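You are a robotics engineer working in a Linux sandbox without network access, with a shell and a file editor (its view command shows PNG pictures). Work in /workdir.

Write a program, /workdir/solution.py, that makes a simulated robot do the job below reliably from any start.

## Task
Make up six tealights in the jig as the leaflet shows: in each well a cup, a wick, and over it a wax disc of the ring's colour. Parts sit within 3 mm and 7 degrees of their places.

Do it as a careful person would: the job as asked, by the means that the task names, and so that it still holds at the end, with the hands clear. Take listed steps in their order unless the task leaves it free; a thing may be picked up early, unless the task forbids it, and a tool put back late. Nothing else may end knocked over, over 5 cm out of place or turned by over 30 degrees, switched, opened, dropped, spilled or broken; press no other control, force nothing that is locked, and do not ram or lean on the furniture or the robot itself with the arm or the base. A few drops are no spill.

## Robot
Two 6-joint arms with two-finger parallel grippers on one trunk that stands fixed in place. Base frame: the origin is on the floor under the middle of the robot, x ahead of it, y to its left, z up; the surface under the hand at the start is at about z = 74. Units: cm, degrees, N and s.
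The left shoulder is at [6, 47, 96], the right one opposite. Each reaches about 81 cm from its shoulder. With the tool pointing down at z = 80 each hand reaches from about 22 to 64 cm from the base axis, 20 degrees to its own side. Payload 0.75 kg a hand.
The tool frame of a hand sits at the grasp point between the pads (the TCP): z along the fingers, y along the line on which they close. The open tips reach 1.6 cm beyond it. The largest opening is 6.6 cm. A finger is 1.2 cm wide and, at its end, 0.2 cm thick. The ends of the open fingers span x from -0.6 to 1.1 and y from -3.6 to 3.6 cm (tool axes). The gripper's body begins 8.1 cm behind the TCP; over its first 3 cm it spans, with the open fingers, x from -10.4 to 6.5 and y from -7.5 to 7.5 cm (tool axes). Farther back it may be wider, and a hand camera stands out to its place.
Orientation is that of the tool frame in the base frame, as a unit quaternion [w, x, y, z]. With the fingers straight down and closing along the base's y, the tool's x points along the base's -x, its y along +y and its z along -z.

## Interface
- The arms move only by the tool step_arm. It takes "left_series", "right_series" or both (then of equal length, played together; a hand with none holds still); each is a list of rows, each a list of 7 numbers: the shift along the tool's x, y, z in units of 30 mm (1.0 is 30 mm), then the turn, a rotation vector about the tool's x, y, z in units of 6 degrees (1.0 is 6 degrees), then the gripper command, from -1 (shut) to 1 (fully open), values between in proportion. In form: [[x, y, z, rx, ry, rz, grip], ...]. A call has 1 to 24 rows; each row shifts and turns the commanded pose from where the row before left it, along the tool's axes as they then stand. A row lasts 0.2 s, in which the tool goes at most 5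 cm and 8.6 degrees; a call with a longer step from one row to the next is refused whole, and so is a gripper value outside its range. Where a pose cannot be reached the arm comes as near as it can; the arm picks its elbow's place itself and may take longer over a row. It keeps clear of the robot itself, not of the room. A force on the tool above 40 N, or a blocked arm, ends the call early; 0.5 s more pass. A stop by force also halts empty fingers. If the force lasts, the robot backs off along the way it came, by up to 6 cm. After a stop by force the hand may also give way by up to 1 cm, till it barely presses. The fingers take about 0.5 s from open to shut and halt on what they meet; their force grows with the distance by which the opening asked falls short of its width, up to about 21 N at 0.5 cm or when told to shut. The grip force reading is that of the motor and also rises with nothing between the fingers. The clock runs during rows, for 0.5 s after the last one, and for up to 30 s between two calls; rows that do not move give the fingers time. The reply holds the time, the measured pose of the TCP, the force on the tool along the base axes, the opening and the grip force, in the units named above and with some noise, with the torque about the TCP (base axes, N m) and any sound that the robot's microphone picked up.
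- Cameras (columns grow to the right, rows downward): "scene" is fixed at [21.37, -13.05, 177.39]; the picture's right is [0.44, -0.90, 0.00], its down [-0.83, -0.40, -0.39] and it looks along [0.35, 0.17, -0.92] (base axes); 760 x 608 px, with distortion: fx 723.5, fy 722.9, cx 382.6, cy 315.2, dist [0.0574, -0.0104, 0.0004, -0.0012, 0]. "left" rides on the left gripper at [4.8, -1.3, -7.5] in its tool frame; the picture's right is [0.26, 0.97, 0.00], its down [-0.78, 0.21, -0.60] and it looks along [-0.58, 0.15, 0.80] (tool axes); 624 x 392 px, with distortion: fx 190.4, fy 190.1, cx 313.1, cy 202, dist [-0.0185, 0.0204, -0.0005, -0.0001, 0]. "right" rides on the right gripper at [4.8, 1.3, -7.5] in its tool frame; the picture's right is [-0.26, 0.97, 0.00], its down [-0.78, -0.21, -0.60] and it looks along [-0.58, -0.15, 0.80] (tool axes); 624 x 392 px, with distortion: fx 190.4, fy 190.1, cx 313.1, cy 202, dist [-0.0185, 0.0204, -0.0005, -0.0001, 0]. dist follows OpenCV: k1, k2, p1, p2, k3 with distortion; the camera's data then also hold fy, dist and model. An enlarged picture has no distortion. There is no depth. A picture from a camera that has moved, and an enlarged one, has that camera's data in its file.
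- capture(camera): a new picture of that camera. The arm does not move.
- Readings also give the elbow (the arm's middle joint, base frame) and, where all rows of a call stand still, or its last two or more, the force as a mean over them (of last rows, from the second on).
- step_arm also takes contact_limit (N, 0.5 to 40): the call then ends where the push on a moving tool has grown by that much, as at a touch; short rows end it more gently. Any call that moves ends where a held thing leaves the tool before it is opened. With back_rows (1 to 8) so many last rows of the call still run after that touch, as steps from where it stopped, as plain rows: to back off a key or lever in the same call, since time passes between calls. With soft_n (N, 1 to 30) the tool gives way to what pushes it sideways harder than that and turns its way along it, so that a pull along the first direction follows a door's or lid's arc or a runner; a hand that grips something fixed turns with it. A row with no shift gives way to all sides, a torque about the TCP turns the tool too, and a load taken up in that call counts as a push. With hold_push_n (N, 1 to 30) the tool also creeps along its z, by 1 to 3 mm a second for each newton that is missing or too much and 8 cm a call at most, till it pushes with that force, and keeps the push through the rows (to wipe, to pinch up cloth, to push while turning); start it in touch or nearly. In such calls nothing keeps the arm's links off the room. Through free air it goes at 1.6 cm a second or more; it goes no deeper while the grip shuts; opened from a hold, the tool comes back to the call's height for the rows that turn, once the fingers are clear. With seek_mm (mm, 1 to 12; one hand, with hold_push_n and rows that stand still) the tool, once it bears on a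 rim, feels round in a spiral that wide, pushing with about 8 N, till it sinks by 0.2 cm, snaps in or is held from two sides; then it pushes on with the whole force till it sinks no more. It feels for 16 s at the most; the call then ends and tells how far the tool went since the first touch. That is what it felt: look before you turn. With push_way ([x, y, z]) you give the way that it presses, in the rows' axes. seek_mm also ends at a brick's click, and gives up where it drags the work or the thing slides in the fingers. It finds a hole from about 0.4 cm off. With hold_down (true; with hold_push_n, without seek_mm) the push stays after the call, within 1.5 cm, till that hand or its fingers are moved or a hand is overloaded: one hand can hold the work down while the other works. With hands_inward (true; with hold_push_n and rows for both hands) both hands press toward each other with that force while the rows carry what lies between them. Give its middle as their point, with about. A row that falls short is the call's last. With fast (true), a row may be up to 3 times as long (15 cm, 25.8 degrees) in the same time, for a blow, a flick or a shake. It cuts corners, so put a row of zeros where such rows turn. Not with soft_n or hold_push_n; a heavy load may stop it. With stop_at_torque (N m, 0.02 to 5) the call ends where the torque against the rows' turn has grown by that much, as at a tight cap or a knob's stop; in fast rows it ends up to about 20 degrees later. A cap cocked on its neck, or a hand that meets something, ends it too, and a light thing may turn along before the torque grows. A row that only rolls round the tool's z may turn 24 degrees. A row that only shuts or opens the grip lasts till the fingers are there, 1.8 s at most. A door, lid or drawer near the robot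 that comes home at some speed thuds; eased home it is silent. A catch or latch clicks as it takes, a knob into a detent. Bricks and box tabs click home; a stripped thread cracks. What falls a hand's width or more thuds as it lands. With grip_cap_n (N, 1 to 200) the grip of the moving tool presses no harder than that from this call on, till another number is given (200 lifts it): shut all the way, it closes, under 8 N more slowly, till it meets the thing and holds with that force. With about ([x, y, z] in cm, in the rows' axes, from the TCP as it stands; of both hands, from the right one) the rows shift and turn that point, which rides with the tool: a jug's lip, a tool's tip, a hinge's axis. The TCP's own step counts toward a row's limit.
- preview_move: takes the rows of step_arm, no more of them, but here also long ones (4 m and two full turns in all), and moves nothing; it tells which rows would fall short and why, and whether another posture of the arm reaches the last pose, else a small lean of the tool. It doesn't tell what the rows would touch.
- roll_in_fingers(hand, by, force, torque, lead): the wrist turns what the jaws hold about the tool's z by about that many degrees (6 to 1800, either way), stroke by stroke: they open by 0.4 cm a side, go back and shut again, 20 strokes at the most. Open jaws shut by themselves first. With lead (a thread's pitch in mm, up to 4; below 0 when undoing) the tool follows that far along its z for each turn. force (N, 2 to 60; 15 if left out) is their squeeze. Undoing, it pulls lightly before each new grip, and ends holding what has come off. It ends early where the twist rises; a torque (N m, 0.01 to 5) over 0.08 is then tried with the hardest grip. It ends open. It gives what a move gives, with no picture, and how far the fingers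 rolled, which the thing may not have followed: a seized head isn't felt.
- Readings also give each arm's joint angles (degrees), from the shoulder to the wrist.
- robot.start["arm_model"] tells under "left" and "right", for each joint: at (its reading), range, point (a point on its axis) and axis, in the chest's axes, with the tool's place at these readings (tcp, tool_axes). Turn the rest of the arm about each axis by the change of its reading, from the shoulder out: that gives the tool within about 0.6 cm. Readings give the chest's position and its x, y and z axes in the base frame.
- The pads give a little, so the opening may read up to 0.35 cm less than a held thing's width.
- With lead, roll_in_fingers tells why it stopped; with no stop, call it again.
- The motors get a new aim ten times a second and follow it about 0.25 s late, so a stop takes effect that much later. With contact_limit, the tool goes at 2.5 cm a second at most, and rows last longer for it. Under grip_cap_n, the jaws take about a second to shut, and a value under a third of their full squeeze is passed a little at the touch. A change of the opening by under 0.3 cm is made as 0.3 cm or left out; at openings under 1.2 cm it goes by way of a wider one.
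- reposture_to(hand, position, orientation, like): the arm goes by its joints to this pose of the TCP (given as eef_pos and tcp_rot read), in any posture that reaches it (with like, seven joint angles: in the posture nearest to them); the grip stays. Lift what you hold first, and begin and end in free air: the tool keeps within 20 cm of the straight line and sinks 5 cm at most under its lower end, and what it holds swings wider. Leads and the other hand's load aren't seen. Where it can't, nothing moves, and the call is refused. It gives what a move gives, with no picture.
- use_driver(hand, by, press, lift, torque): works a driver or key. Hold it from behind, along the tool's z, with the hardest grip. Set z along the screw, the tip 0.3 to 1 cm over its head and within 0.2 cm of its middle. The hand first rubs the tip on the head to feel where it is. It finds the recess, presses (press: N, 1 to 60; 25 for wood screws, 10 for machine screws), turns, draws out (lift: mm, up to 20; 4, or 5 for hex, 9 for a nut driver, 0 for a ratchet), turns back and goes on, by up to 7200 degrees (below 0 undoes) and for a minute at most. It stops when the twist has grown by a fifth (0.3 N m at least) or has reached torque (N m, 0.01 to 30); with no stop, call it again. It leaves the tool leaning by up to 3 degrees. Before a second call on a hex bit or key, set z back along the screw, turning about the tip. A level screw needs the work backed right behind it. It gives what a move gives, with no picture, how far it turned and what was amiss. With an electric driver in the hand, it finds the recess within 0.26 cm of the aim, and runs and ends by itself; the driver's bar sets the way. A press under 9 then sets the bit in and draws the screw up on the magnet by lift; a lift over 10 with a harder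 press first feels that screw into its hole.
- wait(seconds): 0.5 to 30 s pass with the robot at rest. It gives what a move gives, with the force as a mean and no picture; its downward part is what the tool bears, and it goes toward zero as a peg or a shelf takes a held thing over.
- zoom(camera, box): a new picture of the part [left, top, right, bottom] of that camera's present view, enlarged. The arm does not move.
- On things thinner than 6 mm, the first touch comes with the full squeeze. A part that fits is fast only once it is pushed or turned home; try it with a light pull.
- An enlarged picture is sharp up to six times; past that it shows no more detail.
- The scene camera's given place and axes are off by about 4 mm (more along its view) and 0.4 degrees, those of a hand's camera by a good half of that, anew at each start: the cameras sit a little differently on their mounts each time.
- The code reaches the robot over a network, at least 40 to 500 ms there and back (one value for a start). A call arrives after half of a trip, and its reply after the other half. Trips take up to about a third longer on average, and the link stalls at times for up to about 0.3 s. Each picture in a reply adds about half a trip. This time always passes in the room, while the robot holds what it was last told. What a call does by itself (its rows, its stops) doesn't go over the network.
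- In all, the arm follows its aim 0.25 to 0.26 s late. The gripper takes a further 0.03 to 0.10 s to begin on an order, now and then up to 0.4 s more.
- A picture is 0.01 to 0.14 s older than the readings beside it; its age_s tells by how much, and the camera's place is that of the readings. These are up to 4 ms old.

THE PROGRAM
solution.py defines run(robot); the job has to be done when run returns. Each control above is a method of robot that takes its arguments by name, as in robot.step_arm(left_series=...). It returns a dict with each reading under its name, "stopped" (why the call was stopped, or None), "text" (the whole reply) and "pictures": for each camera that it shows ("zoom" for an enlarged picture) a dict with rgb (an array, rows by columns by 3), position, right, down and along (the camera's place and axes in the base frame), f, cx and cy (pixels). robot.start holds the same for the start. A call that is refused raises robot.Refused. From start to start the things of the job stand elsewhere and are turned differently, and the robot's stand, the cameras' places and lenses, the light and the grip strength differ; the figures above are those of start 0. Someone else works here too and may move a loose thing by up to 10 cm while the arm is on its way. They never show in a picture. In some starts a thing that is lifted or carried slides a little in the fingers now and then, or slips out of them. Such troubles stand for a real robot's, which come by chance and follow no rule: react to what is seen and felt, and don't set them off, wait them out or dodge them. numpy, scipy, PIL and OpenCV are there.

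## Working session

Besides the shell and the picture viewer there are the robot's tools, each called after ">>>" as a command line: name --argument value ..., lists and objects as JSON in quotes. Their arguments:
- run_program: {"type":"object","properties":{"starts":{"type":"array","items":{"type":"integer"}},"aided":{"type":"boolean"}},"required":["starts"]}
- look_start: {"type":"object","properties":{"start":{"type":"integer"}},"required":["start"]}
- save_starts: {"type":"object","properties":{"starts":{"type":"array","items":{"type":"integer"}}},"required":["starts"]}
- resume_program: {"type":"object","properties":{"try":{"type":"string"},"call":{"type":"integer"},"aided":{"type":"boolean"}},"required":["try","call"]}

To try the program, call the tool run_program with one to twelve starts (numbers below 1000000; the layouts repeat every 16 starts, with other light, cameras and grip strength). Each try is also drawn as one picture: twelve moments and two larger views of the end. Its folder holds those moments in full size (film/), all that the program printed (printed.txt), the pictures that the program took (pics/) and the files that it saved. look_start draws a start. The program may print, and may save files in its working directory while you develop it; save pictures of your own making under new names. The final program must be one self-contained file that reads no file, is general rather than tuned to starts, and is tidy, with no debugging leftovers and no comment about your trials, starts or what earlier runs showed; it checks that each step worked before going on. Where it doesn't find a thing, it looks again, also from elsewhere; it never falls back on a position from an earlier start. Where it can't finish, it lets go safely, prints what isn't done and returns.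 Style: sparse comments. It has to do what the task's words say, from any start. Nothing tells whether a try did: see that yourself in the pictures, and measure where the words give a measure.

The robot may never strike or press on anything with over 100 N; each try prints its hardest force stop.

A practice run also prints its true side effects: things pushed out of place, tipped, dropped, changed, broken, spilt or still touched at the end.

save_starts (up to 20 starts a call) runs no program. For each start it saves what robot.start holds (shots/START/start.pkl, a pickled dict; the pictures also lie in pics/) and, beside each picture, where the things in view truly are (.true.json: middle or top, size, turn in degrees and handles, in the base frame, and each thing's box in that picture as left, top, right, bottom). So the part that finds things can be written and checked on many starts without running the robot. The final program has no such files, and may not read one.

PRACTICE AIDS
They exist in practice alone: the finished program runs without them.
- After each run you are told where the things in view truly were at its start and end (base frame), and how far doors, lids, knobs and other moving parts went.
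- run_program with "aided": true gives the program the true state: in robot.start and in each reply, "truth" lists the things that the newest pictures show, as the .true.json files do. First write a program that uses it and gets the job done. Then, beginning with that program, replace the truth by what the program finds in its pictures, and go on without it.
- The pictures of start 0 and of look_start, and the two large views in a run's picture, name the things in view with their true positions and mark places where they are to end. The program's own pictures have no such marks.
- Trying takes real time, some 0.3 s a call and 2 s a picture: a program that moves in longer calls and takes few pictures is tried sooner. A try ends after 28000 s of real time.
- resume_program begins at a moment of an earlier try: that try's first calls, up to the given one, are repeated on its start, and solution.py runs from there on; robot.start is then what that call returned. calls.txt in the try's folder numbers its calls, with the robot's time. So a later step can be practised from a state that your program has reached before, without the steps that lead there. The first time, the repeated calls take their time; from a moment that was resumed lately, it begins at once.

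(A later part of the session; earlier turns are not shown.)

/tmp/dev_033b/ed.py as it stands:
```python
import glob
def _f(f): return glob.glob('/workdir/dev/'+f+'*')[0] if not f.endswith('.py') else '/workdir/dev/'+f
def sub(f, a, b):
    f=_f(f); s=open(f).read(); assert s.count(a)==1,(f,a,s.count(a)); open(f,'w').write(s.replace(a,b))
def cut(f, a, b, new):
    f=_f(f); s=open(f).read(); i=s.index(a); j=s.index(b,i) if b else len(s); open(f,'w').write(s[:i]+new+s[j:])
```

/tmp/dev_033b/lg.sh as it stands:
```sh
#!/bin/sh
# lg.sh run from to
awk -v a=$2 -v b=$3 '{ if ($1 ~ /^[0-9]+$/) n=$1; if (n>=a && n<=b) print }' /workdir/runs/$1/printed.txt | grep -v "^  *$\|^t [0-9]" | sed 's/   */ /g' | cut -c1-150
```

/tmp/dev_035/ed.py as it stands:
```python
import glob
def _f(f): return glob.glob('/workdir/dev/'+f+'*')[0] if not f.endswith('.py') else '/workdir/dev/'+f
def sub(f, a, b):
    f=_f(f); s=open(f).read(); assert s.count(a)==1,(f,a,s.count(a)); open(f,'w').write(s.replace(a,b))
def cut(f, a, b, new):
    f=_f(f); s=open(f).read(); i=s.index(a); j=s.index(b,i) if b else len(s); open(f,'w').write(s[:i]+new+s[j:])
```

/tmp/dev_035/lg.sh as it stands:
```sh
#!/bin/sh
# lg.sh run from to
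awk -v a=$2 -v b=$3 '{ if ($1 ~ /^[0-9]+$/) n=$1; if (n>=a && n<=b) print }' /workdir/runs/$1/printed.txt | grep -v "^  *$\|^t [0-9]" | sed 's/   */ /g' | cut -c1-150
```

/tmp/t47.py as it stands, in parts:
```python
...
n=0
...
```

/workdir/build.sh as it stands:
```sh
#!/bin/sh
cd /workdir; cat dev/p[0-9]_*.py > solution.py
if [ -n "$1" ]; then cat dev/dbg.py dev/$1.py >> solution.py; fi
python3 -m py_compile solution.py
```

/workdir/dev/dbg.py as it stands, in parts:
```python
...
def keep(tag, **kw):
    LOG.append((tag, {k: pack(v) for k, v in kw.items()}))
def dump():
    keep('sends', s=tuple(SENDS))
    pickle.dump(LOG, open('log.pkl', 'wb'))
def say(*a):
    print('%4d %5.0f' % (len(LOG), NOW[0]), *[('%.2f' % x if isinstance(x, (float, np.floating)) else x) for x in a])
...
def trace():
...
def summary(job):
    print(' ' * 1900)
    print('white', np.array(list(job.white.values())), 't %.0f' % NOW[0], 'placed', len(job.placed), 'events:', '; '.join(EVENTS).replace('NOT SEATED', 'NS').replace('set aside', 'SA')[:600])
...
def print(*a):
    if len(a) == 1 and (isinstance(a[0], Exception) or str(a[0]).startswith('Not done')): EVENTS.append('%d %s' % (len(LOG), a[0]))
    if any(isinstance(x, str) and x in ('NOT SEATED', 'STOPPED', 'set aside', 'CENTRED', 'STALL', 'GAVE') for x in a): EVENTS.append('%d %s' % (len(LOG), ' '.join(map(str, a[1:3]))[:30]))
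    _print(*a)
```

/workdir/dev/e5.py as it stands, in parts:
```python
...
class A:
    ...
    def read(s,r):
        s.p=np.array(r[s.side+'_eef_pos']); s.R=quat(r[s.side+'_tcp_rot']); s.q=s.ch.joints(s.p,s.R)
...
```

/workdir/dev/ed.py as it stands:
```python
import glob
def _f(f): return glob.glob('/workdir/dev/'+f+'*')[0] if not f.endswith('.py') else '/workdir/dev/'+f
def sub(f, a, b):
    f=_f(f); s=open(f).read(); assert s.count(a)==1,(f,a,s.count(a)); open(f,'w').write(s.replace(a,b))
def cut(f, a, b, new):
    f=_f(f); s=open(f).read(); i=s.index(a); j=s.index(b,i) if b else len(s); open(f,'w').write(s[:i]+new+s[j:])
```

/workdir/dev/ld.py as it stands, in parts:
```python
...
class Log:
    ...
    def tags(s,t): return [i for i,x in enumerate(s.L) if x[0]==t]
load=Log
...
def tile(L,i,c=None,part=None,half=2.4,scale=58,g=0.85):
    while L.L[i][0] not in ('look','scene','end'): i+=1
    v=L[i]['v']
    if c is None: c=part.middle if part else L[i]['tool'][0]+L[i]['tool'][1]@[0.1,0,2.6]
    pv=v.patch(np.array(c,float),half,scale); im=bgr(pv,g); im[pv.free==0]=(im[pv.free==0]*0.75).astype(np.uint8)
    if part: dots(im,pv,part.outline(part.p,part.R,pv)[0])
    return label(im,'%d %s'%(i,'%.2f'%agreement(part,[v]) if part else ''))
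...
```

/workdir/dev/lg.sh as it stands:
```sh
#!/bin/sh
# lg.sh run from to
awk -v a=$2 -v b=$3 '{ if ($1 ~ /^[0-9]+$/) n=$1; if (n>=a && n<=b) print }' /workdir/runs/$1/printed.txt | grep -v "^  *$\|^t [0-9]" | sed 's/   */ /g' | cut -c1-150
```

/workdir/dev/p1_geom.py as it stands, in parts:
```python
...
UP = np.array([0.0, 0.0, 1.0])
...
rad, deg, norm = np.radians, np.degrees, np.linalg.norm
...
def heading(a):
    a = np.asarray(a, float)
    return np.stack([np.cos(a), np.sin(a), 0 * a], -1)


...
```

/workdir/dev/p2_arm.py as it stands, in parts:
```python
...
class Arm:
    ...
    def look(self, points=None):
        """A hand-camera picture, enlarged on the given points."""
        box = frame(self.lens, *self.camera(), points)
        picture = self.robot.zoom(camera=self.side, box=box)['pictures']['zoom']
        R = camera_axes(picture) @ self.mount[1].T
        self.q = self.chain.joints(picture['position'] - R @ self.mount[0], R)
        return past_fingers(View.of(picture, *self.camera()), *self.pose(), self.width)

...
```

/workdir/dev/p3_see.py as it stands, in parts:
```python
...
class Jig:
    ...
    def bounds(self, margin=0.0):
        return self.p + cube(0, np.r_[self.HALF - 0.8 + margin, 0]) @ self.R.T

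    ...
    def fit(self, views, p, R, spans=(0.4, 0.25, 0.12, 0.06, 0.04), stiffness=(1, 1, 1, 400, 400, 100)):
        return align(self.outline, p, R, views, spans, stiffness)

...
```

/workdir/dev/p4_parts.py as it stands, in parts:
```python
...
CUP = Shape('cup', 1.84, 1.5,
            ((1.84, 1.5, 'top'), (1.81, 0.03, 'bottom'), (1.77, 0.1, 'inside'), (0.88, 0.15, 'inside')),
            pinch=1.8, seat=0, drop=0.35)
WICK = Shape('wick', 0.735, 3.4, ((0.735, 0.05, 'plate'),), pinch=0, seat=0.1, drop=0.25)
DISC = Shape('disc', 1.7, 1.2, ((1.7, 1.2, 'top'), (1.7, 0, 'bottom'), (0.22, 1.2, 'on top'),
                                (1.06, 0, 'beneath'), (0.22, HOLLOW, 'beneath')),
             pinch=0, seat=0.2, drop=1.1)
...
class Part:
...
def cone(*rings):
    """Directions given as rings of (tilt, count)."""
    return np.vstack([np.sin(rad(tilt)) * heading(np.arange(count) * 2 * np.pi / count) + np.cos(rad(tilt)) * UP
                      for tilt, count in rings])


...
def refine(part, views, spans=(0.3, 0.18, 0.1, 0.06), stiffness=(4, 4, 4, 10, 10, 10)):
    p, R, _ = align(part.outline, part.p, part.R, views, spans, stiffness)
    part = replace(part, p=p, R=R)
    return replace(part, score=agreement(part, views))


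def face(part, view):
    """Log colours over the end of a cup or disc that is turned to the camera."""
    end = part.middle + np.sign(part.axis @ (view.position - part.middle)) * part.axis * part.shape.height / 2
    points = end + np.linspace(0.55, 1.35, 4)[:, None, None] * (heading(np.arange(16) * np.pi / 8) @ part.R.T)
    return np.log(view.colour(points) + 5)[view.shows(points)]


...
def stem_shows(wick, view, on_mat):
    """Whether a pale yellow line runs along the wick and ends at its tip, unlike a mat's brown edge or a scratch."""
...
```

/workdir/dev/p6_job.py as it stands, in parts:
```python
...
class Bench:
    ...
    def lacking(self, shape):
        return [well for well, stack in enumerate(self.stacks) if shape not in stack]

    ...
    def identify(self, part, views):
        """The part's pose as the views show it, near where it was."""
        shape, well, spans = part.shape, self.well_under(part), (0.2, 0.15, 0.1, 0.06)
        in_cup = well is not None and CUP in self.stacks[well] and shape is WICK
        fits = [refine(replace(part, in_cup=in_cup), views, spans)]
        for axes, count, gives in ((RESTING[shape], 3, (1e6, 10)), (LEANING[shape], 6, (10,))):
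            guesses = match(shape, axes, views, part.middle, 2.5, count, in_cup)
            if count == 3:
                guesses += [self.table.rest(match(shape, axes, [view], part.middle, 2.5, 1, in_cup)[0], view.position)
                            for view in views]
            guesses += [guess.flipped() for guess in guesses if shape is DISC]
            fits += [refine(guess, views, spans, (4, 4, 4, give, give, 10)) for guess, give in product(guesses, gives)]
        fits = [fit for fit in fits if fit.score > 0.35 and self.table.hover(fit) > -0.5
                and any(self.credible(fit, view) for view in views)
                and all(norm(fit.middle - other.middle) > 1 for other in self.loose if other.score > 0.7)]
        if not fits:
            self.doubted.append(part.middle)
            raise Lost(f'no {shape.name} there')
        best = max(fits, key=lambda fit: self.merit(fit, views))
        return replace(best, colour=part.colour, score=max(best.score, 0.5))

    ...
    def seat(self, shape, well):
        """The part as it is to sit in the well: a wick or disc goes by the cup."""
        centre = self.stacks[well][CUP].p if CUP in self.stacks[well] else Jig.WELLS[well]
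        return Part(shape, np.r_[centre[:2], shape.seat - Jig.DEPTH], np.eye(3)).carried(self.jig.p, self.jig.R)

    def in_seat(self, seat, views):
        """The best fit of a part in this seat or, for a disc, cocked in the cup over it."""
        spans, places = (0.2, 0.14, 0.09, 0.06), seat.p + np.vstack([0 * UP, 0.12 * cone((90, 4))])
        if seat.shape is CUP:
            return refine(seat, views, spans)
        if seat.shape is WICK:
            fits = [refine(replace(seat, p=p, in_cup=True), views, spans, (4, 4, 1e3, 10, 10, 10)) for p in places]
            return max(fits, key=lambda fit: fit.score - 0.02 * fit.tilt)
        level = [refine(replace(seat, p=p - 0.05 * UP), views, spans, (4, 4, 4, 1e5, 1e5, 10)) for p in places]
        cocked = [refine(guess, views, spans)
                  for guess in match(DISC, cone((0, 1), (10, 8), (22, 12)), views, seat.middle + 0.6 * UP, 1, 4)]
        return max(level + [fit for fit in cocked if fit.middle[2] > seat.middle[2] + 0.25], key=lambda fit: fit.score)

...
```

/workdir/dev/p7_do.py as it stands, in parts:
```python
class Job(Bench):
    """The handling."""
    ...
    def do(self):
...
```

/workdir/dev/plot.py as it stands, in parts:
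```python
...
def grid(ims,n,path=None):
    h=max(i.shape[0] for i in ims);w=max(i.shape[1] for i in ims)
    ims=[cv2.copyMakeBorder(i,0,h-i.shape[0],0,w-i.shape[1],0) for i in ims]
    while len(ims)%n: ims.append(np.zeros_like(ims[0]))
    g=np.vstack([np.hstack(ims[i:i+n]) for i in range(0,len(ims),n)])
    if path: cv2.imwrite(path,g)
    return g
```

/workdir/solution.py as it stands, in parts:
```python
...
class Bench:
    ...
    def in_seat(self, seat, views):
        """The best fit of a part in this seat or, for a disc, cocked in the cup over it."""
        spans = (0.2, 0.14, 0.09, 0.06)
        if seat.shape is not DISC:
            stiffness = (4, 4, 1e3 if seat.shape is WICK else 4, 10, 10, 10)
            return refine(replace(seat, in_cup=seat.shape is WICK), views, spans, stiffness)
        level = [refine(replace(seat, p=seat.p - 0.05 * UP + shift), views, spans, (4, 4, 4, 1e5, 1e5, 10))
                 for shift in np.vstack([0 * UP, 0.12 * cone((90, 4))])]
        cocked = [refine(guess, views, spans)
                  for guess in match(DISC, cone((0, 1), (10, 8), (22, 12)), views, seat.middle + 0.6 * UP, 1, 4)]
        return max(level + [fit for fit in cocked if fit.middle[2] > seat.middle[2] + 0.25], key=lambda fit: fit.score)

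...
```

View /tmp/a.png

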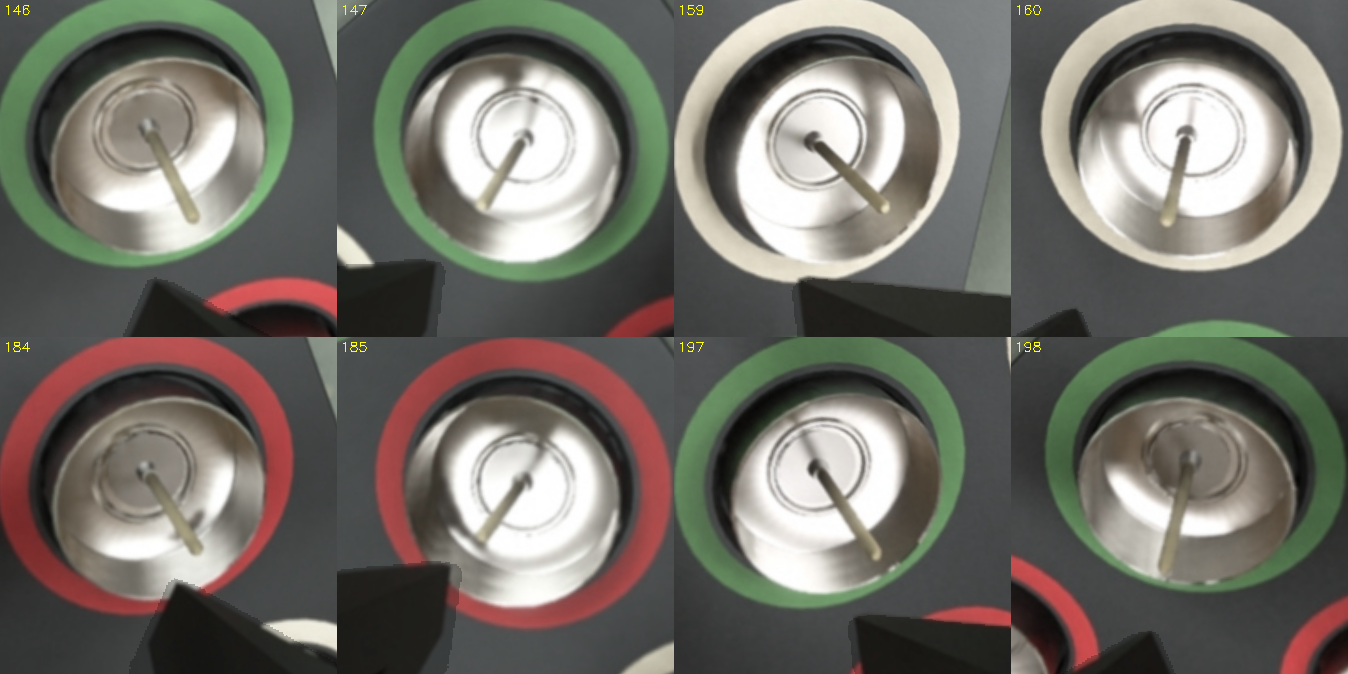

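```bash
cd /workdir && cat > /tmp/e.py <<'E'
exec(open('/workdir/dev/ed.py').read())
sub('p6_job','''        fits = [refine(replace(part, in_cup=in_cup), views, spans)]
''','''        fits = [refine(replace(part, in_cup=in_cup), views, spans)]
        if in_cup:
            fits.append(standing_wick(self.seat(WICK, well), views, 1.05))
''')
sub('p6_job','''        spans, places = (0.2, 0.14, 0.09, 0.06), seat.p + np.vstack([0 * UP, 0.12 * cone((90, 4))])
        if seat.shape is CUP:
            return refine(seat, views, spans)
        if seat.shape is WICK:
            fits = [refine(replace(seat, p=p, in_cup=True), views, spans, (4, 4, 1e3, 10, 10, 10)) for p in places]
            return max(fits, key=lambda fit: fit.score - 0.02 * fit.tilt)
        level = [refine(replace(seat, p=p - 0.05 * UP), views, spans, (4, 4, 4, 1e5, 1e5, 10)) for p in places]
''','''        spans = (0.2, 0.14, 0.09, 0.06)
        if seat.shape is not DISC:
            return refine(seat, views, spans) if seat.shape is CUP else standing_wick(seat, views, 0.2)
        level = [refine(replace(seat, p=seat.p - 0.05 * UP + shift), views, spans, (4, 4, 4, 1e5, 1e5, 10))
                 for shift in np.vstack([0 * UP, 0.12 * cone((90, 4))])]
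''')
sub('p4_parts','''def face(part, view):
''','''def standing_wick(seat, views, reach):
    """The best fit of a wick on the floor of a cup. Its stem alone is too like the rings around to be matched."""
    spots = [0.17 * np.array([x, y, 0]) for x, y in product(range(-6, 7), repeat=2) if 0.17 * np.hypot(x, y) < reach]
    fits = [refine(replace(seat, p=seat.p + spot, in_cup=True), views, (0.2, 0.14, 0.09, 0.06), (4, 4, 1e3, 10, 10, 10))
            for spot in spots]
    return max(fits, key=lambda fit: fit.score - 0.02 * fit.tilt)


def face(part, view):
''')
E
python3 /tmp/e.py; awk 'length>120 {print FILENAME": "FNR}' dev/p?_*.py; cat > /tmp/q.py <<'E'
exec(open('/workdir/dev/ld.py').read())
from multiprocessing import Pool
cv2.setNumThreads(1)
def job(run):
    L=load(run); rows=[]; cups=[]
    for i in L.tags('claim'):
        d=L[i]; part=d['part']
        if part.shape is DISC or L.L[i-2][0]!='look' or not d['ok'] or i%2: continue
        views=[L[j]['v'] for j in (i-2,i-1)]
        prior=Part(WICK,np.r_[part.p[:2],75.67]+0.6*heading(float(i))*(part.shape is WICK),np.eye(3))
        t=time.process_time(); r=standing_wick(prior,views,1.05); t=time.process_time()-t
        rows.append((part.shape is WICK,r.score,norm(r.middle-part.middle),r.tilt,sum(stem_shows(r,v,False) for v in views),t))
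    return rows
runs=[r.split('/')[-2] for r in sorted(glob.glob('/workdir/runs/06[567]*/log.pkl'))]
with Pool(2) as P: R=np.array(sum(P.map(job,runs,1),[]),float)
for k in (1,0):
    print(k,(R[:,0]==k).sum()); print(np.percentile(R[R[:,0]==k][:,1:],[0,5,50,90,95,100],axis=0))
print(R[(R[:,0]==1)&(R[:,2]>.15)]); print(R[(R[:,0]==0)&(R[:,1]>.3)])
E
time python3 /tmp/q.py
```

```text
1 78
[[0.34 0.   0.06 2.   1.26]
 [0.41 0.   0.14 2.   1.32]
 [0.53 0.02 0.37 2.   1.46]
 [0.58 0.03 2.85 2.   1.72]
 [0.61 0.04 3.42 2.   1.75]
 [0.66 0.14 3.98 2.   1.82]]
0 79
[[-0.07  1.06  0.08  0.    1.27]
 [ 0.03  1.16  0.26  0.    1.31]
 [ 0.2   1.42  1.5   1.    1.52]
 [ 0.32  1.49  3.32  1.    1.72]
 [ 0.33  1.5   3.76  1.1   1.77]
 [ 0.39  1.59  5.08  2.    1.88]]
[]
[[0.   0.32 1.47 0.44 1.   1.3 ]
 [0.   0.35 1.39 3.39 1.   1.35]
 [0.   0.39 1.36 3.03 0.   1.36]
 [0.   0.33 1.43 1.5  1.   1.31]
 [0.   0.31 1.48 0.08 2.   1.55]
 [0.   0.33 1.47 4.17 0.   1.72]
 [0.   0.32 1.42 1.82 0.   1.4 ]
 [0.   0.3  1.48 0.91 2.   1.31]
 [0.   0.38 1.53 2.75 1.   1.37]
 [0.   0.32 1.48 1.1  1.   1.27]
 [0.   0.33 1.31 2.55 1.   1.36]
 [0.   0.33 1.48 1.14 1.   1.63]
 [0.   0.31 1.42 1.36 0.   1.86]]
real	2m54.597s
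user	3m58.029s
sys	0m0.867s
```

```bash
cd /workdir && sed -i 's/views, 1.05))/views, 0.9))/' dev/p6_job.py && cat dev/e14.py && cat > dev/e15.py <<'E'


def run(robot):
    trace(); job = Job(robot); n = [0]; forgot = []
    fs = Job.steer
    def steer(s, arm, point, R, *prec):
        if s.held.shape is WICK and prec[2] == 12:
            n[0] += 1
            if n[0] in (1, 3, 5):
                point = point + (0.45, 0.7, 0.9)[n[0] // 2] * heading(2.0 * n[0]) + 0.05 * UP; say('CENTRED', 'off')
        return fs(s, arm, point, R, *prec)
    Job.steer = steer
    ft = Job.transfer
    def transfer(s, shape):
        ft(s, shape)
        if not s.lacking(shape) and shape not in forgot:
            forgot.append(shape); del s.stacks[len(forgot)][shape]; say('CENTRED', 'forgot')
    Job.transfer = transfer
    try: job.do()
    finally:
        keep('end', v=job.scene.look(job.jig.bounds(1))); dump(); summary(job)
E
./build.sh e15
```

```text
def run(robot):
  try:
    job=Job(robot); trace()
    job.do()
    keep('end',v=job.scene.look(job.jig.bounds(1)))
    summary(job)
  finally: dump()
```

>>> run_program --starts '[116,110]'

```text
start 116: the program ran to its end; ended at 3344 s after 1547 calls; force stops 0; side effects: none; picture: runs/068_start116/film.png
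truly, at the start (base frame, cm): tealight jig middle [46.2, -2.8, 75.1], turned -2.0 degrees; tealight cup middle [48.0, 40.9, 75.4], turned 144.0 degrees; wick middle [68.6, 37.9, 75.7], turned 162.0 degrees; cream wax disc middle [54.7, -23.3, 75.5], turned -88.0 degrees; tealight cup middle [47.3, 29.0, 75.6], turned 90.0 degrees; wick middle [62.8, 16.6, 75.7], turned 167.0 degrees; red wax disc middle [46.2, -17.4, 75.5], turned -167.0 degrees; tealight cup middle [47.3, 22.0, 75.6], turned 90.0 degrees; wick middle [59.3, 34.1, 76.6], turned 164.0 degrees; green wax disc middle [58.7, -30.1, 75.5], turned 114.0 degrees; tealight cup middle [64.2, 34.3, 75.6], turned 73.0 degrees; wick middle [62.5, -25.6, 76.6], turned -175.0 degrees; red wax disc middle [67.3, -32.4, 75.5], turned -131.0 degrees; tealight cup middle [60.0, 28.1, 75.6], turned -16.0 degrees; wick middle [48.7, -29.6, 76.6], turned -155.0 degrees; green wax disc middle [52.6, -14.8, 75.5], turned 112.0 degrees
truly, at the end (base frame, cm): tealight jig middle [46.4, -2.5, 75.1], turned -8.0 degrees; tealight cup middle [40.3, 1.6, 76.3], turned 10.0 degrees; wick middle [45.7, 0.4, 77.5], turned 84.0 degrees; cream wax disc middle [54.4, -23.6, 75.5], turned -88.0 degrees; tealight cup middle [46.8, 0.7, 76.3], turned 51.0 degrees; wick middle [53.2, -0.2, 77.4], turned 134.0 degrees; red wax disc middle [45.8, -17.7, 75.5], turned -167.0 degrees; tealight cup middle [53.3, -0.2, 76.3], turned 60.0 degrees; wick middle [40.3, 1.5, 77.4], turned 83.0 degrees; green wax disc middle [58.3, -30.5, 75.5], turned 114.0 degrees; tealight cup middle [52.4, -6.7, 76.3], turned 17.0 degrees; wick middle [52.3, -6.6, 77.4], turned -162.0 degrees; red wax disc middle [66.9, -32.7, 75.5], turned -132.0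 degrees; tealight cup middle [39.3, -4.9, 76.3], turned -98.0 degrees; wick middle [39.3, -4.6, 77.5], turned -124.0 degrees; green wax disc middle [52.3, -15.2, 75.5], turned 112.0 degrees
e wells lack their disc.
                                                                                                                                                                                                                                                                                                                                                                                                                                                                                                                                                                                                                                                                                                                                                                                                                                                                                                                                                                                                                                                                                                                                                                                                                                                                                                                                                                                                                                                                                                                                                                                                                                                                                                                                                                                                                                                                                                                                                                            
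white [ 0.04 -0.01  0.  ] t 3343 placed 11 events: 140 CENTRED forgot; 153 CENTRED off; 155 NS 0; 156 no wick there; 203 CENTRED off; 205 NS 2; 209 NS 2; 231 CENTRED off; 233 NS 3; 234 no wick there; 257 NS 2; 260 NS 3; 316 a wick is not in sight; 352 no wick there; 382 the wick is not in the fingers as it was; 384 no wick there; 417 SA; 429 SA; 444 no wick there; 467 NS 3; 529 a wick is not in sight; 552 NS 3; 615 a wick is not in sight; 638 NS 3; 701 a wick is not in sight; 709 Not done: 1 of the wells lack their wick.; 709 Not done: 6 of the wells lack their disc.

start 110: the program ran to its end; ended at 2270 s after 1229 calls; force stops 0; side effects: none; picture: runs/068_start110/film.png
truly, at the start (base frame, cm): tealight jig middle [49.7, 6.1, 75.1], turned -5.0 degrees; tealight cup middle [55.9, 27.2, 75.6], turned 99.0 degrees; wick middle [68.8, 33.4, 75.7], turned -75.0 degrees; cream wax disc middle [67.3, -17.6, 75.5], turned -7.0 degrees; tealight cup middle [49.0, 27.0, 75.6], turned -99.0 degrees; wick middle [61.5, 25.1, 76.6], turned -52.0 degrees; red wax disc middle [48.2, -14.1, 75.5], turned -91.0 degrees; tealight cup middle [49.4, 17.4, 75.4], turned 90.0 degrees; wick middle [65.0, 32.3, 76.6], turned 81.0 degrees; green wax disc middle [53.2, -30.6, 75.5], turned -79.0 degrees; tealight cup middle [57.7, 41.0, 75.3], turned 40.0 degrees; wick middle [53.1, -24.7, 76.6], turned 175.0 degrees; red wax disc middle [54.1, -10.5, 75.5], turned 74.0 degrees; tealight cup middle [61.2, 17.4, 75.5], turned 78.0 degrees; wick middle [61.7, -24.9, 76.6], turned -134.0 degrees; green wax disc middle [60.7, -31.6, 75.5], turned -66.0 degrees
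truly, at the end (base frame, cm): tealight jig middle [49.8, 6.1, 75.1], turned -2.0 degrees; tealight cup middle [49.7, 2.7, 76.3], turned 72.0 degrees; wick middle [49.9, 9.3, 77.4], turned -113.0 degrees; cream wax disc middle [43.2, 2.9, 76.3], turned 63.0 degrees; tealight cup middle [49.9, 9.4, 76.3], turned -133.0 degrees; wick middle [43.4, 9.5, 77.4], turned -96.0 degrees; red wax disc middle [49.7, 2.8, 76.3], turned -72.0 degrees; tealight cup middle [56.5, 9.1, 76.3], turned 104.0 degrees; wick middle [56.5, 9.0, 77.4], turned 69.0 degrees; green wax disc middle [56.2, 2.6, 76.3], turned -50.0 degrees; tealight cup middle [43.1, 3.0, 76.3], turned -57.0 degrees; wick middle [43.2, 2.9, 77.4], turned -144.0 degrees; red wax disc middle [43.3, 9.5, 76.3], turned 114.0 degrees; tealight cup middle [56.3, 2.6, 76.3], turned 82.0 degrees; wick middle [56.2, 2.6, 77.4], turned -111.0 degrees; green wax disc middle [49.9, 9.3, 76.3], turned -61.0 degrees
19 -2.8  76.21] [-0.09  1.  ] 2.25 False from [49.69  4.82 76.21] 5.25
                                                                                                                                                                                                                                                                                                                                                                                                                                                                                                                                                                                                                                                                                                                                                                                                                                                                                                                                                                                                                                                                                                                                                                                                                                                                                                                                                                                                         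                                                                                                                                                                                                                                                                                                                                                                                                                                                                                                                                                                   
white [-0.02 -0.03  0.02] t 2268 placed 18 events: 147 CENTRED forgot; 160 CENTRED off; 186 CENTRED off; 188 NS 2; 192 NS 2; 214 CENTRED off; 216 NS 3; 220 NS 3; 258 CENTRED forgot; 296 NS 0; 297 the wick no longer stands in its place; 300 SA; 323 NS 0; 379 a wick is not in sight; 462 NS 3; 463 CENTRED pressed; 465 NS 3; 466 CENTRED pressed; 468 NS 3; 469 CENTRED pressed; 471 NS 3; 472 CENTRED pressed; 474 NS 3; 498 NS 3; 499 CENTRED pressed; 501 NS 3; 502 CENTRED pressed; 504 NS 3; 505 CENTRED pressed; 528 CENTRED forgot
```

```bash
cd /workdir; ./build.sh; sh dev/lg.sh 068_start116 139 262 | grep -v "settle\|grasp\|jig d" | cut -c1-130; echo; sh dev/lg.sh 068_start110 160 226 | grep "SEATED\|CENTRED\|ident"; sh dev/lg.sh 068_start110 258 420 | grep "SEATED 0\|CENTRED\|wick"; sh dev/lg.sh 068_start110 455 530 | grep -v "grasp\|jig d" | cut -c1-130; cat > /tmp/q2.py <<'E'
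exec(open('/workdir/dev/ld.py').read())
ims=[]
for run,idx in (('068_start116',(155,205,233,260)),('068_start110',(296,323,462,504))):
    L=load(run)
    for i in idx:
        for j in ((i-6,i-5) if L.L[i-2][0]=='held' else (i-2,i-1)): ims.append(tile(L,j,c=L[i]['part'].middle,half=2.8,scale=55,g=1))
grid(ims,4,'/tmp/a.png')
E
python3 /tmp/q2.py
```

```text
 139 649 SEATED 4 <cup [41.26 -3.02 75.64] t1@125 s0.74> off [-0.08 0.1 0.07]
 140 649 CENTRED forgot
 142 656 SEATED 1 <cup [27.49 2.09 75.58] t1@69 s0.73> off [0. 0.06 0.01]
 145 668 ident <wick [ 48.42 -30.03 74.83] t0@-132 s0.76> hover -0.07
 148 689 held [-0.01 -0.02 3.61] beta 1 d [ 0.02 -0.02 0. ] 0.1 deg s0.60 w 0.11
 151 696 held [ 0. -0.02 3.62] beta 2 d [ 0.01 -0. 0.01] 0.1 deg s0.53 w 0.11
 153 700 CENTRED off
 155 721 NOT SEATED 0 <wick [27.96 -4.01 75.64] t6@-71 s0.26> off [-0.15 0.27 -0.01]
no wick there
 176 732 survey [34.38 -0.51 76.2 ] 6.17 [0, 5, 6] [0, 6, 6]
 179 783 SEATED 0 <wick [28.22 -4.26 75.65] t3@-156 s0.37> off [ 0.02 0.16 -0. ]
 182 792 ident <wick [59.02 33.57 74.95] t0@-175 s0.81> hover 0.05
 185 811 held [ 0.34 -0. 3.41] beta 7 d [-0.06 -0. -0.02] 0.1 deg s0.76 w 0.11
 188 819 held [ 0.35 -0.01 3.41] beta 7 d [ 0. -0. 0.] 0.3 deg s0.61 w 0.11
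 192 834 SEATED 1 <wick [27.54 2.04 75.65] t0@140 s0.49> off [ 0.06 -0.05 0. ]
 195 847 ident <wick [ 62.16 -26.03 74.86] t0@-142 s0.80> hover -0.04
 198 869 held [ 0.76 -0.02 3.28] beta 15 d [-0.06 -0.02 -0.03] 0.1 deg s0.79 w 0.11
 201 876 held [ 0.76 -0.02 3.28] beta 15 d [ 0.01 -0. -0. ] 0.1 deg s0.60 w 0.11
 203 880 CENTRED off
 205 894 NOT SEATED 2 <wick [34.64 -4.01 75.66] t5@18 s-0.03> off [ 0.08 -0.18 -0.01]
 206 894 ident <wick [35.37 -4.05 75.77] t0@-172 s0.57> hover 0.22
 209 901 NOT SEATED 2 <wick [34.88 -3.95 75.66] t2@23 s-0.01> off [ 0.22 -0.15 -0. ]
 210 901 ident <wick [35.34 -4.05 75.66] t0@37 s0.57> hover 0.11
 213 920 held [ 0.14 -0.02 3.55] beta 7 d [-0.23 -0.02 -0.09] 0.1 deg s0.59 w 0.11
 216 924 held [ 0.14 -0.02 3.55] beta 7 d [ 0. -0. 0.] 0.3 deg s0.54 w 0.11
 220 950 SEATED 4 <wick [41.12 -2.94 75.68] t3@-54 s0.49> off [-0.05 -0.03 0. ]
 223 966 ident <wick [68.31 37.35 74.01] t0@109 s0.59> hover 0.01
 226 988 held [ 0.51 -0.01 3.26] beta 14 d [-0.07 -0.01 -0.02] 0.4 deg s0.78 w 0.11
 229 997 held [ 0.46 -0.01 3.24] beta 13 d [-0.05 0. -0.02] 0.5 deg s0.58 w 0.11
 231 1001 CENTRED off
 233 1012 NOT SEATED 3 <wick [34. 3. 75.61] t1@126 s-0.03> off [-0.02 0.27 -0. ]
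no wick there
 254 1022 survey [34.38 -0.51 76.2 ] 6.17 [0, 2, 6] [0, 3, 6]
 257 1074 NOT SEATED 2 <wick [34.69 -3.48 75.65] t1@80 s-0.12> off [0.01 0.34 0. ]
 260 1079 NOT SEATED 3 <wick [33.94 2.8 75.65] t2@-32 s-0.14> off [-0.02 0. -0. ]
a wick is not in sight

 160 680 CENTRED off
 162 694 SEATED 0 <wick [28.25 -2.76 75.65] t2@21 s0.30> off [-0.13 0.14 -0. ]
 165 708 ident <wick [61.35 25.12 74.92] t0@-149 s0.81> hover 0.02
 175 746 SEATED 1 <wick [28.6 3.78 75.65] t1@-98 s0.54> off [-0.02 0.01 0. ]
 178 760 ident <wick [ 61.32 -24.98 74.9 ] t0@118 s0.82> hover 0.00
 186 790 CENTRED off
 188 803 NOT SEATED 2 <wick [35.2 -3.14 75.63] t2@29 s0.01> off [ 0.26 -0.07 -0. ]
 189 803 ident <wick [35.71 -3.2 75.78] t1@-171 s0.60> hover 0.23
 192 811 NOT SEATED 2 <wick [34.96 -3.16 75.63] t0@-51 s0.05> off [-0.05 -0.1 0. ]
 193 811 ident <wick [35.68 -3.19 75.64] t1@32 s0.67> hover 0.08
 203 847 SEATED 4 <wick [41.47 -3.18 75.65] t3@-17 s0.51> off [-0.03 -0.05 -0. ]
 206 862 ident <wick [64.85 32.3 74.93] t0@-130 s0.74> hover 0.03
 214 894 CENTRED off
 216 906 NOT SEATED 3 <wick [35.3 3.34 75.68] t1@-38 s0.06> off [ 0.05 -0.27 -0. ]
 217 906 ident <wick [34.46 3.2 75.77] t0@-102 s0.51> hover 0.22
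 220 914 NOT SEATED 3 <wick [35.3 3.21 75.68] t5@98 s-0.09> off [ 0. -0.22 -0.01]
 221 914 ident <wick [34.48 3.18 75.77] t0@-174 s0.59> hover 0.22
 258 1085 CENTRED forgot
 260 1090 SEATED 2 <wick [34.98 -3.03 75.66] t1@-38 s0.62> off [0.03 0.01 0. ]
 273 1133 SEATED 4 <wick [41.48 -3.16 75.67] t3@-23 s0.52> off [-0.09 0.04 -0. ]
 296 1194 NOT SEATED 0 <wick [28.23 -2.41 75.62] t6@-65 s0.40> off [-0.13 0.3 -0.01]
the wick no longer stands in its place
 323 1273 NOT SEATED 0 <wick [28.23 -2.44 75.65] t6@-63 s0.51> off [-0.11 0.24 -0.01]
a wick is not in sight
 402 1677 SEATED 0 <wick [28.26 -2.7 75.65] t2@-9 s0.41> off [-0.13 0.13 -0. ]
 415 1713 SEATED 5 <wick [41.84 3.33 75.66] t1@-143 s0.58> off [ 0.11 -0.07 -0. ]
 455 1834 SEATED 3 <wick [35.28 3.62 75.63] t1@177 s0.54> off [-0.06 0.05 -0. ]
 456 1843 settle [ 0.1 -0.4 -0.8] (0.15, 0.2, 4) [10.0, 18.2, -2.1]
 456 1844 settle [0.4 0.3 0.8] (0.05, 0.1, 16) [-5.3, -11.3, 2.9]
 456 1846 DIP 1 [0.3 0.5 0. ] depth 0.47 [0.2, 1.3, 2.8]
 457 1846 firm d [ 0.01 0.01 -0.01] 0.1 deg s0.63 w 3.37
 458 1867 settle [ 0.6 -1.8 -0.7] (0.05, 0.12, 16) [-2.2, -4.5, -1.2]
 458 1868 DIP 1 [-0.3 0.2 0. ] depth 0.38 [-9.2, -17.2, 3.3]
 459 1868 firm d [ 0.04 -0. -0.02] 1.5 deg s0.62 w 3.37
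 462 1877 NOT SEATED 3 <disc [35.32 3.57 76.22] t12@94 s0.64> off [0. 0.16 0.48]
 463 1884 settle [-0.7 -0.1 -1.3] (0.08, 0.2, 6) [-3.7, -6.1, -3.7]
 463 1890 CENTRED pressed [-7.0, -11.9, 20.0]
 465 1894 NOT SEATED 3 <disc [35.27 3.56 76.28] t12@97 s0.66> off [-0.06 0.15 0.53]
 466 1903 settle [-0.1 -0.3 -0.1] (0.08, 0.2, 6) [-1.7, -2.7, -2.5]
 466 1909 CENTRED pressed [-2.5, -2.8, 24.0]
 468 1913 NOT SEATED 3 <disc [35.32 3.61 76.24] t12@101 s0.67> off [-0.02 0.19 0.5 ]
 469 1922 settle [-0.2 -0.6 0.6] (0.08, 0.2, 6) [4.5, 6.9, -0.1]
 469 1928 CENTRED pressed [2.6, 6.2, 20.4]
 471 1932 NOT SEATED 3 <disc [35.24 3.47 76.39] t12@116 s0.63> off [-0.13 0.04 0.65]
 472 1944 settle [-0.1 -0.9 -0.9] (0.08, 0.2, 6) [-3.6, -8.4, -2.0]
 472 1950 CENTRED pressed [-2.3, -1.8, 22.7]
 474 1955 NOT SEATED 3 <disc [35.33 3.59 76.22] t12@103 s0.68> off [-0. 0.18 0.48]
 475 1955 ident <gdisc [35.41 3.52 76.22] t16@110 s0.65> hover 0.21
 478 1963 ident <rdisc [ 53.82 -10.53 74.89] t0@166 s0.89> hover -0.01
 479 1977 settle [-0.8 -0.6 -0.7] (0.1, 0.06, 6) [-2.3, -1.8, -1.6]
 481 1985 held [ 0.26 -0.03 2.26] beta 15 d [ 0.02 -0.03 0.08] 1.2 deg s0.81 w 3.35
 486 1996 held [ 0.25 -0.04 2.29] beta 15 d [-0.01 -0.01 0.03] 0.1 deg s0.74 w 3.35
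 488 1996 SEATED 1 <wick [28.61 3.76 75.65] t1@106 s0.55> off [ 0.04 -0. 0. ]
 489 2000 settle [ 0.2 -1.2 0.2] (0.15, 0.2, 4) [1.2, 2.8, 3.8]
 489 2002 settle [ 0.2 0. -0.8] (0.05, 0.1, 16) [-4.9, -10.8, 2.0]
 489 2003 DIP 1 [-0.2 0.1 0. ] depth 0.44 [-1.6, -3.7, 2.4]
 490 2003 firm d [-0.01 -0. 0.02] 0.0 deg s0.76 w 3.35
 491 2008 settle [-0.1 0.2 0.7] (0.05, 0.12, 16) [-1.6, -4.1, 2.0]
 491 2010 DIP 2 [ 0.3 -0.1 0. ] depth 0.34 [-3.7, -7.5, 1.9]
 492 2010 firm d [ 0.02 -0.01 -0.02] 1.0 deg s0.61 w 3.35
 495 2019 SEATED 1 <disc [28.59 3.82 75.61] t0@69 s0.81> off [-0. 0.03 -0.13]
 498 2032 NOT SEATED 3 <disc [35.3 3.57 76.25] t12@105 s0.72> off [0. 0.16 0.49]
 499 2041 settle [ 0.4 -0.6 1.1] (0.08, 0.2, 6) [3.8, -4.9, -0.4]
 499 2047 CENTRED pressed [0.3, -1.1, 15.5]
 501 2054 NOT SEATED 3 <disc [35.3 3.43 76.23] t12@107 s0.73> off [0. 0.01 0.47]
 502 2061 settle [ 0.2 -0.1 -0.1] (0.08, 0.2, 6) [1.6, -3.2, 3.3]
 502 2067 CENTRED pressed [-7.5, 12.4, 17.8]
 504 2074 NOT SEATED 3 <disc [35.29 3.49 76.31] t11@109 s0.74> off [0. 0.05 0.55]
 505 2082 settle [-0.1 -0.5 -1. ] (0.08, 0.2, 6) [2.4, -3.7, 2.6]
 505 2087 CENTRED pressed [-3.1, 3.6, 14.7]
 507 2095 SEATED 3 <disc [35.28 3.6 75.7 ] t0@-54 s0.78> off [ 0.02 0.06 -0.05]
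 510 2110 ident <cdisc [ 66.96 -17.69 74.89] t0@-162 s0.87> hover -0.01
 511 2118 settle [ 0.4 0.7 -0.5] (0.1, 0.06, 6) [-9.4, -4.4, 3.5]
 513 2126 held [ 0.71 -0.02 2.13] beta 31 d [-0.06 -0.02 0.03] 0.4 deg s0.63 w 3.31
 518 2139 held [ 0.7 -0.03 2.16] beta 30 d [-0.01 -0.01 0.03] 0.2 deg s0.75 w 3.31
 520 2139 SEATED 0 <wick [28.4 -2.79 75.64] t3@117 s0.38> off [-0.01 0.14 -0. ]
 521 2143 settle [-0.5 0.8 -1.3] (0.15, 0.2, 4) [-3.9, -7.3, 3.4]
 521 2144 settle [ 0.2 0.4 -0.9] (0.05, 0.1, 16) [-4.0, -6.8, 3.4]
 521 2145 DIP 1 [-0.1 1.1 0. ] depth 0.36 [-1.7, -0.9, 2.7]
 522 2145 firm d [-0. 0. 0.] 0.3 deg s0.66 w 3.31
 523 2148 settle [ 0.2 -0. -0.1] (0.05, 0.12, 16) [1.4, 2.7, 3.4]
 523 2152 DIP 3 [0.2 1. 0. ] depth 0.27 [-1.7, -3.4, 6.5]
 524 2152 firm d [-0.01 -0. 0. ] 0.2 deg s0.68 w 3.31
 527 2161 SEATED 0 <disc [28.34 -2.66 75.64] t0@95 s0.64> off [-0.08 0.18 -0.09]
 528 2161 CENTRED forgot
 530 2169 SEATED 3 <disc [35.14 3.49 75.79] t0@-122 s0.68> off [-0.06 -0.06 0.06]
```

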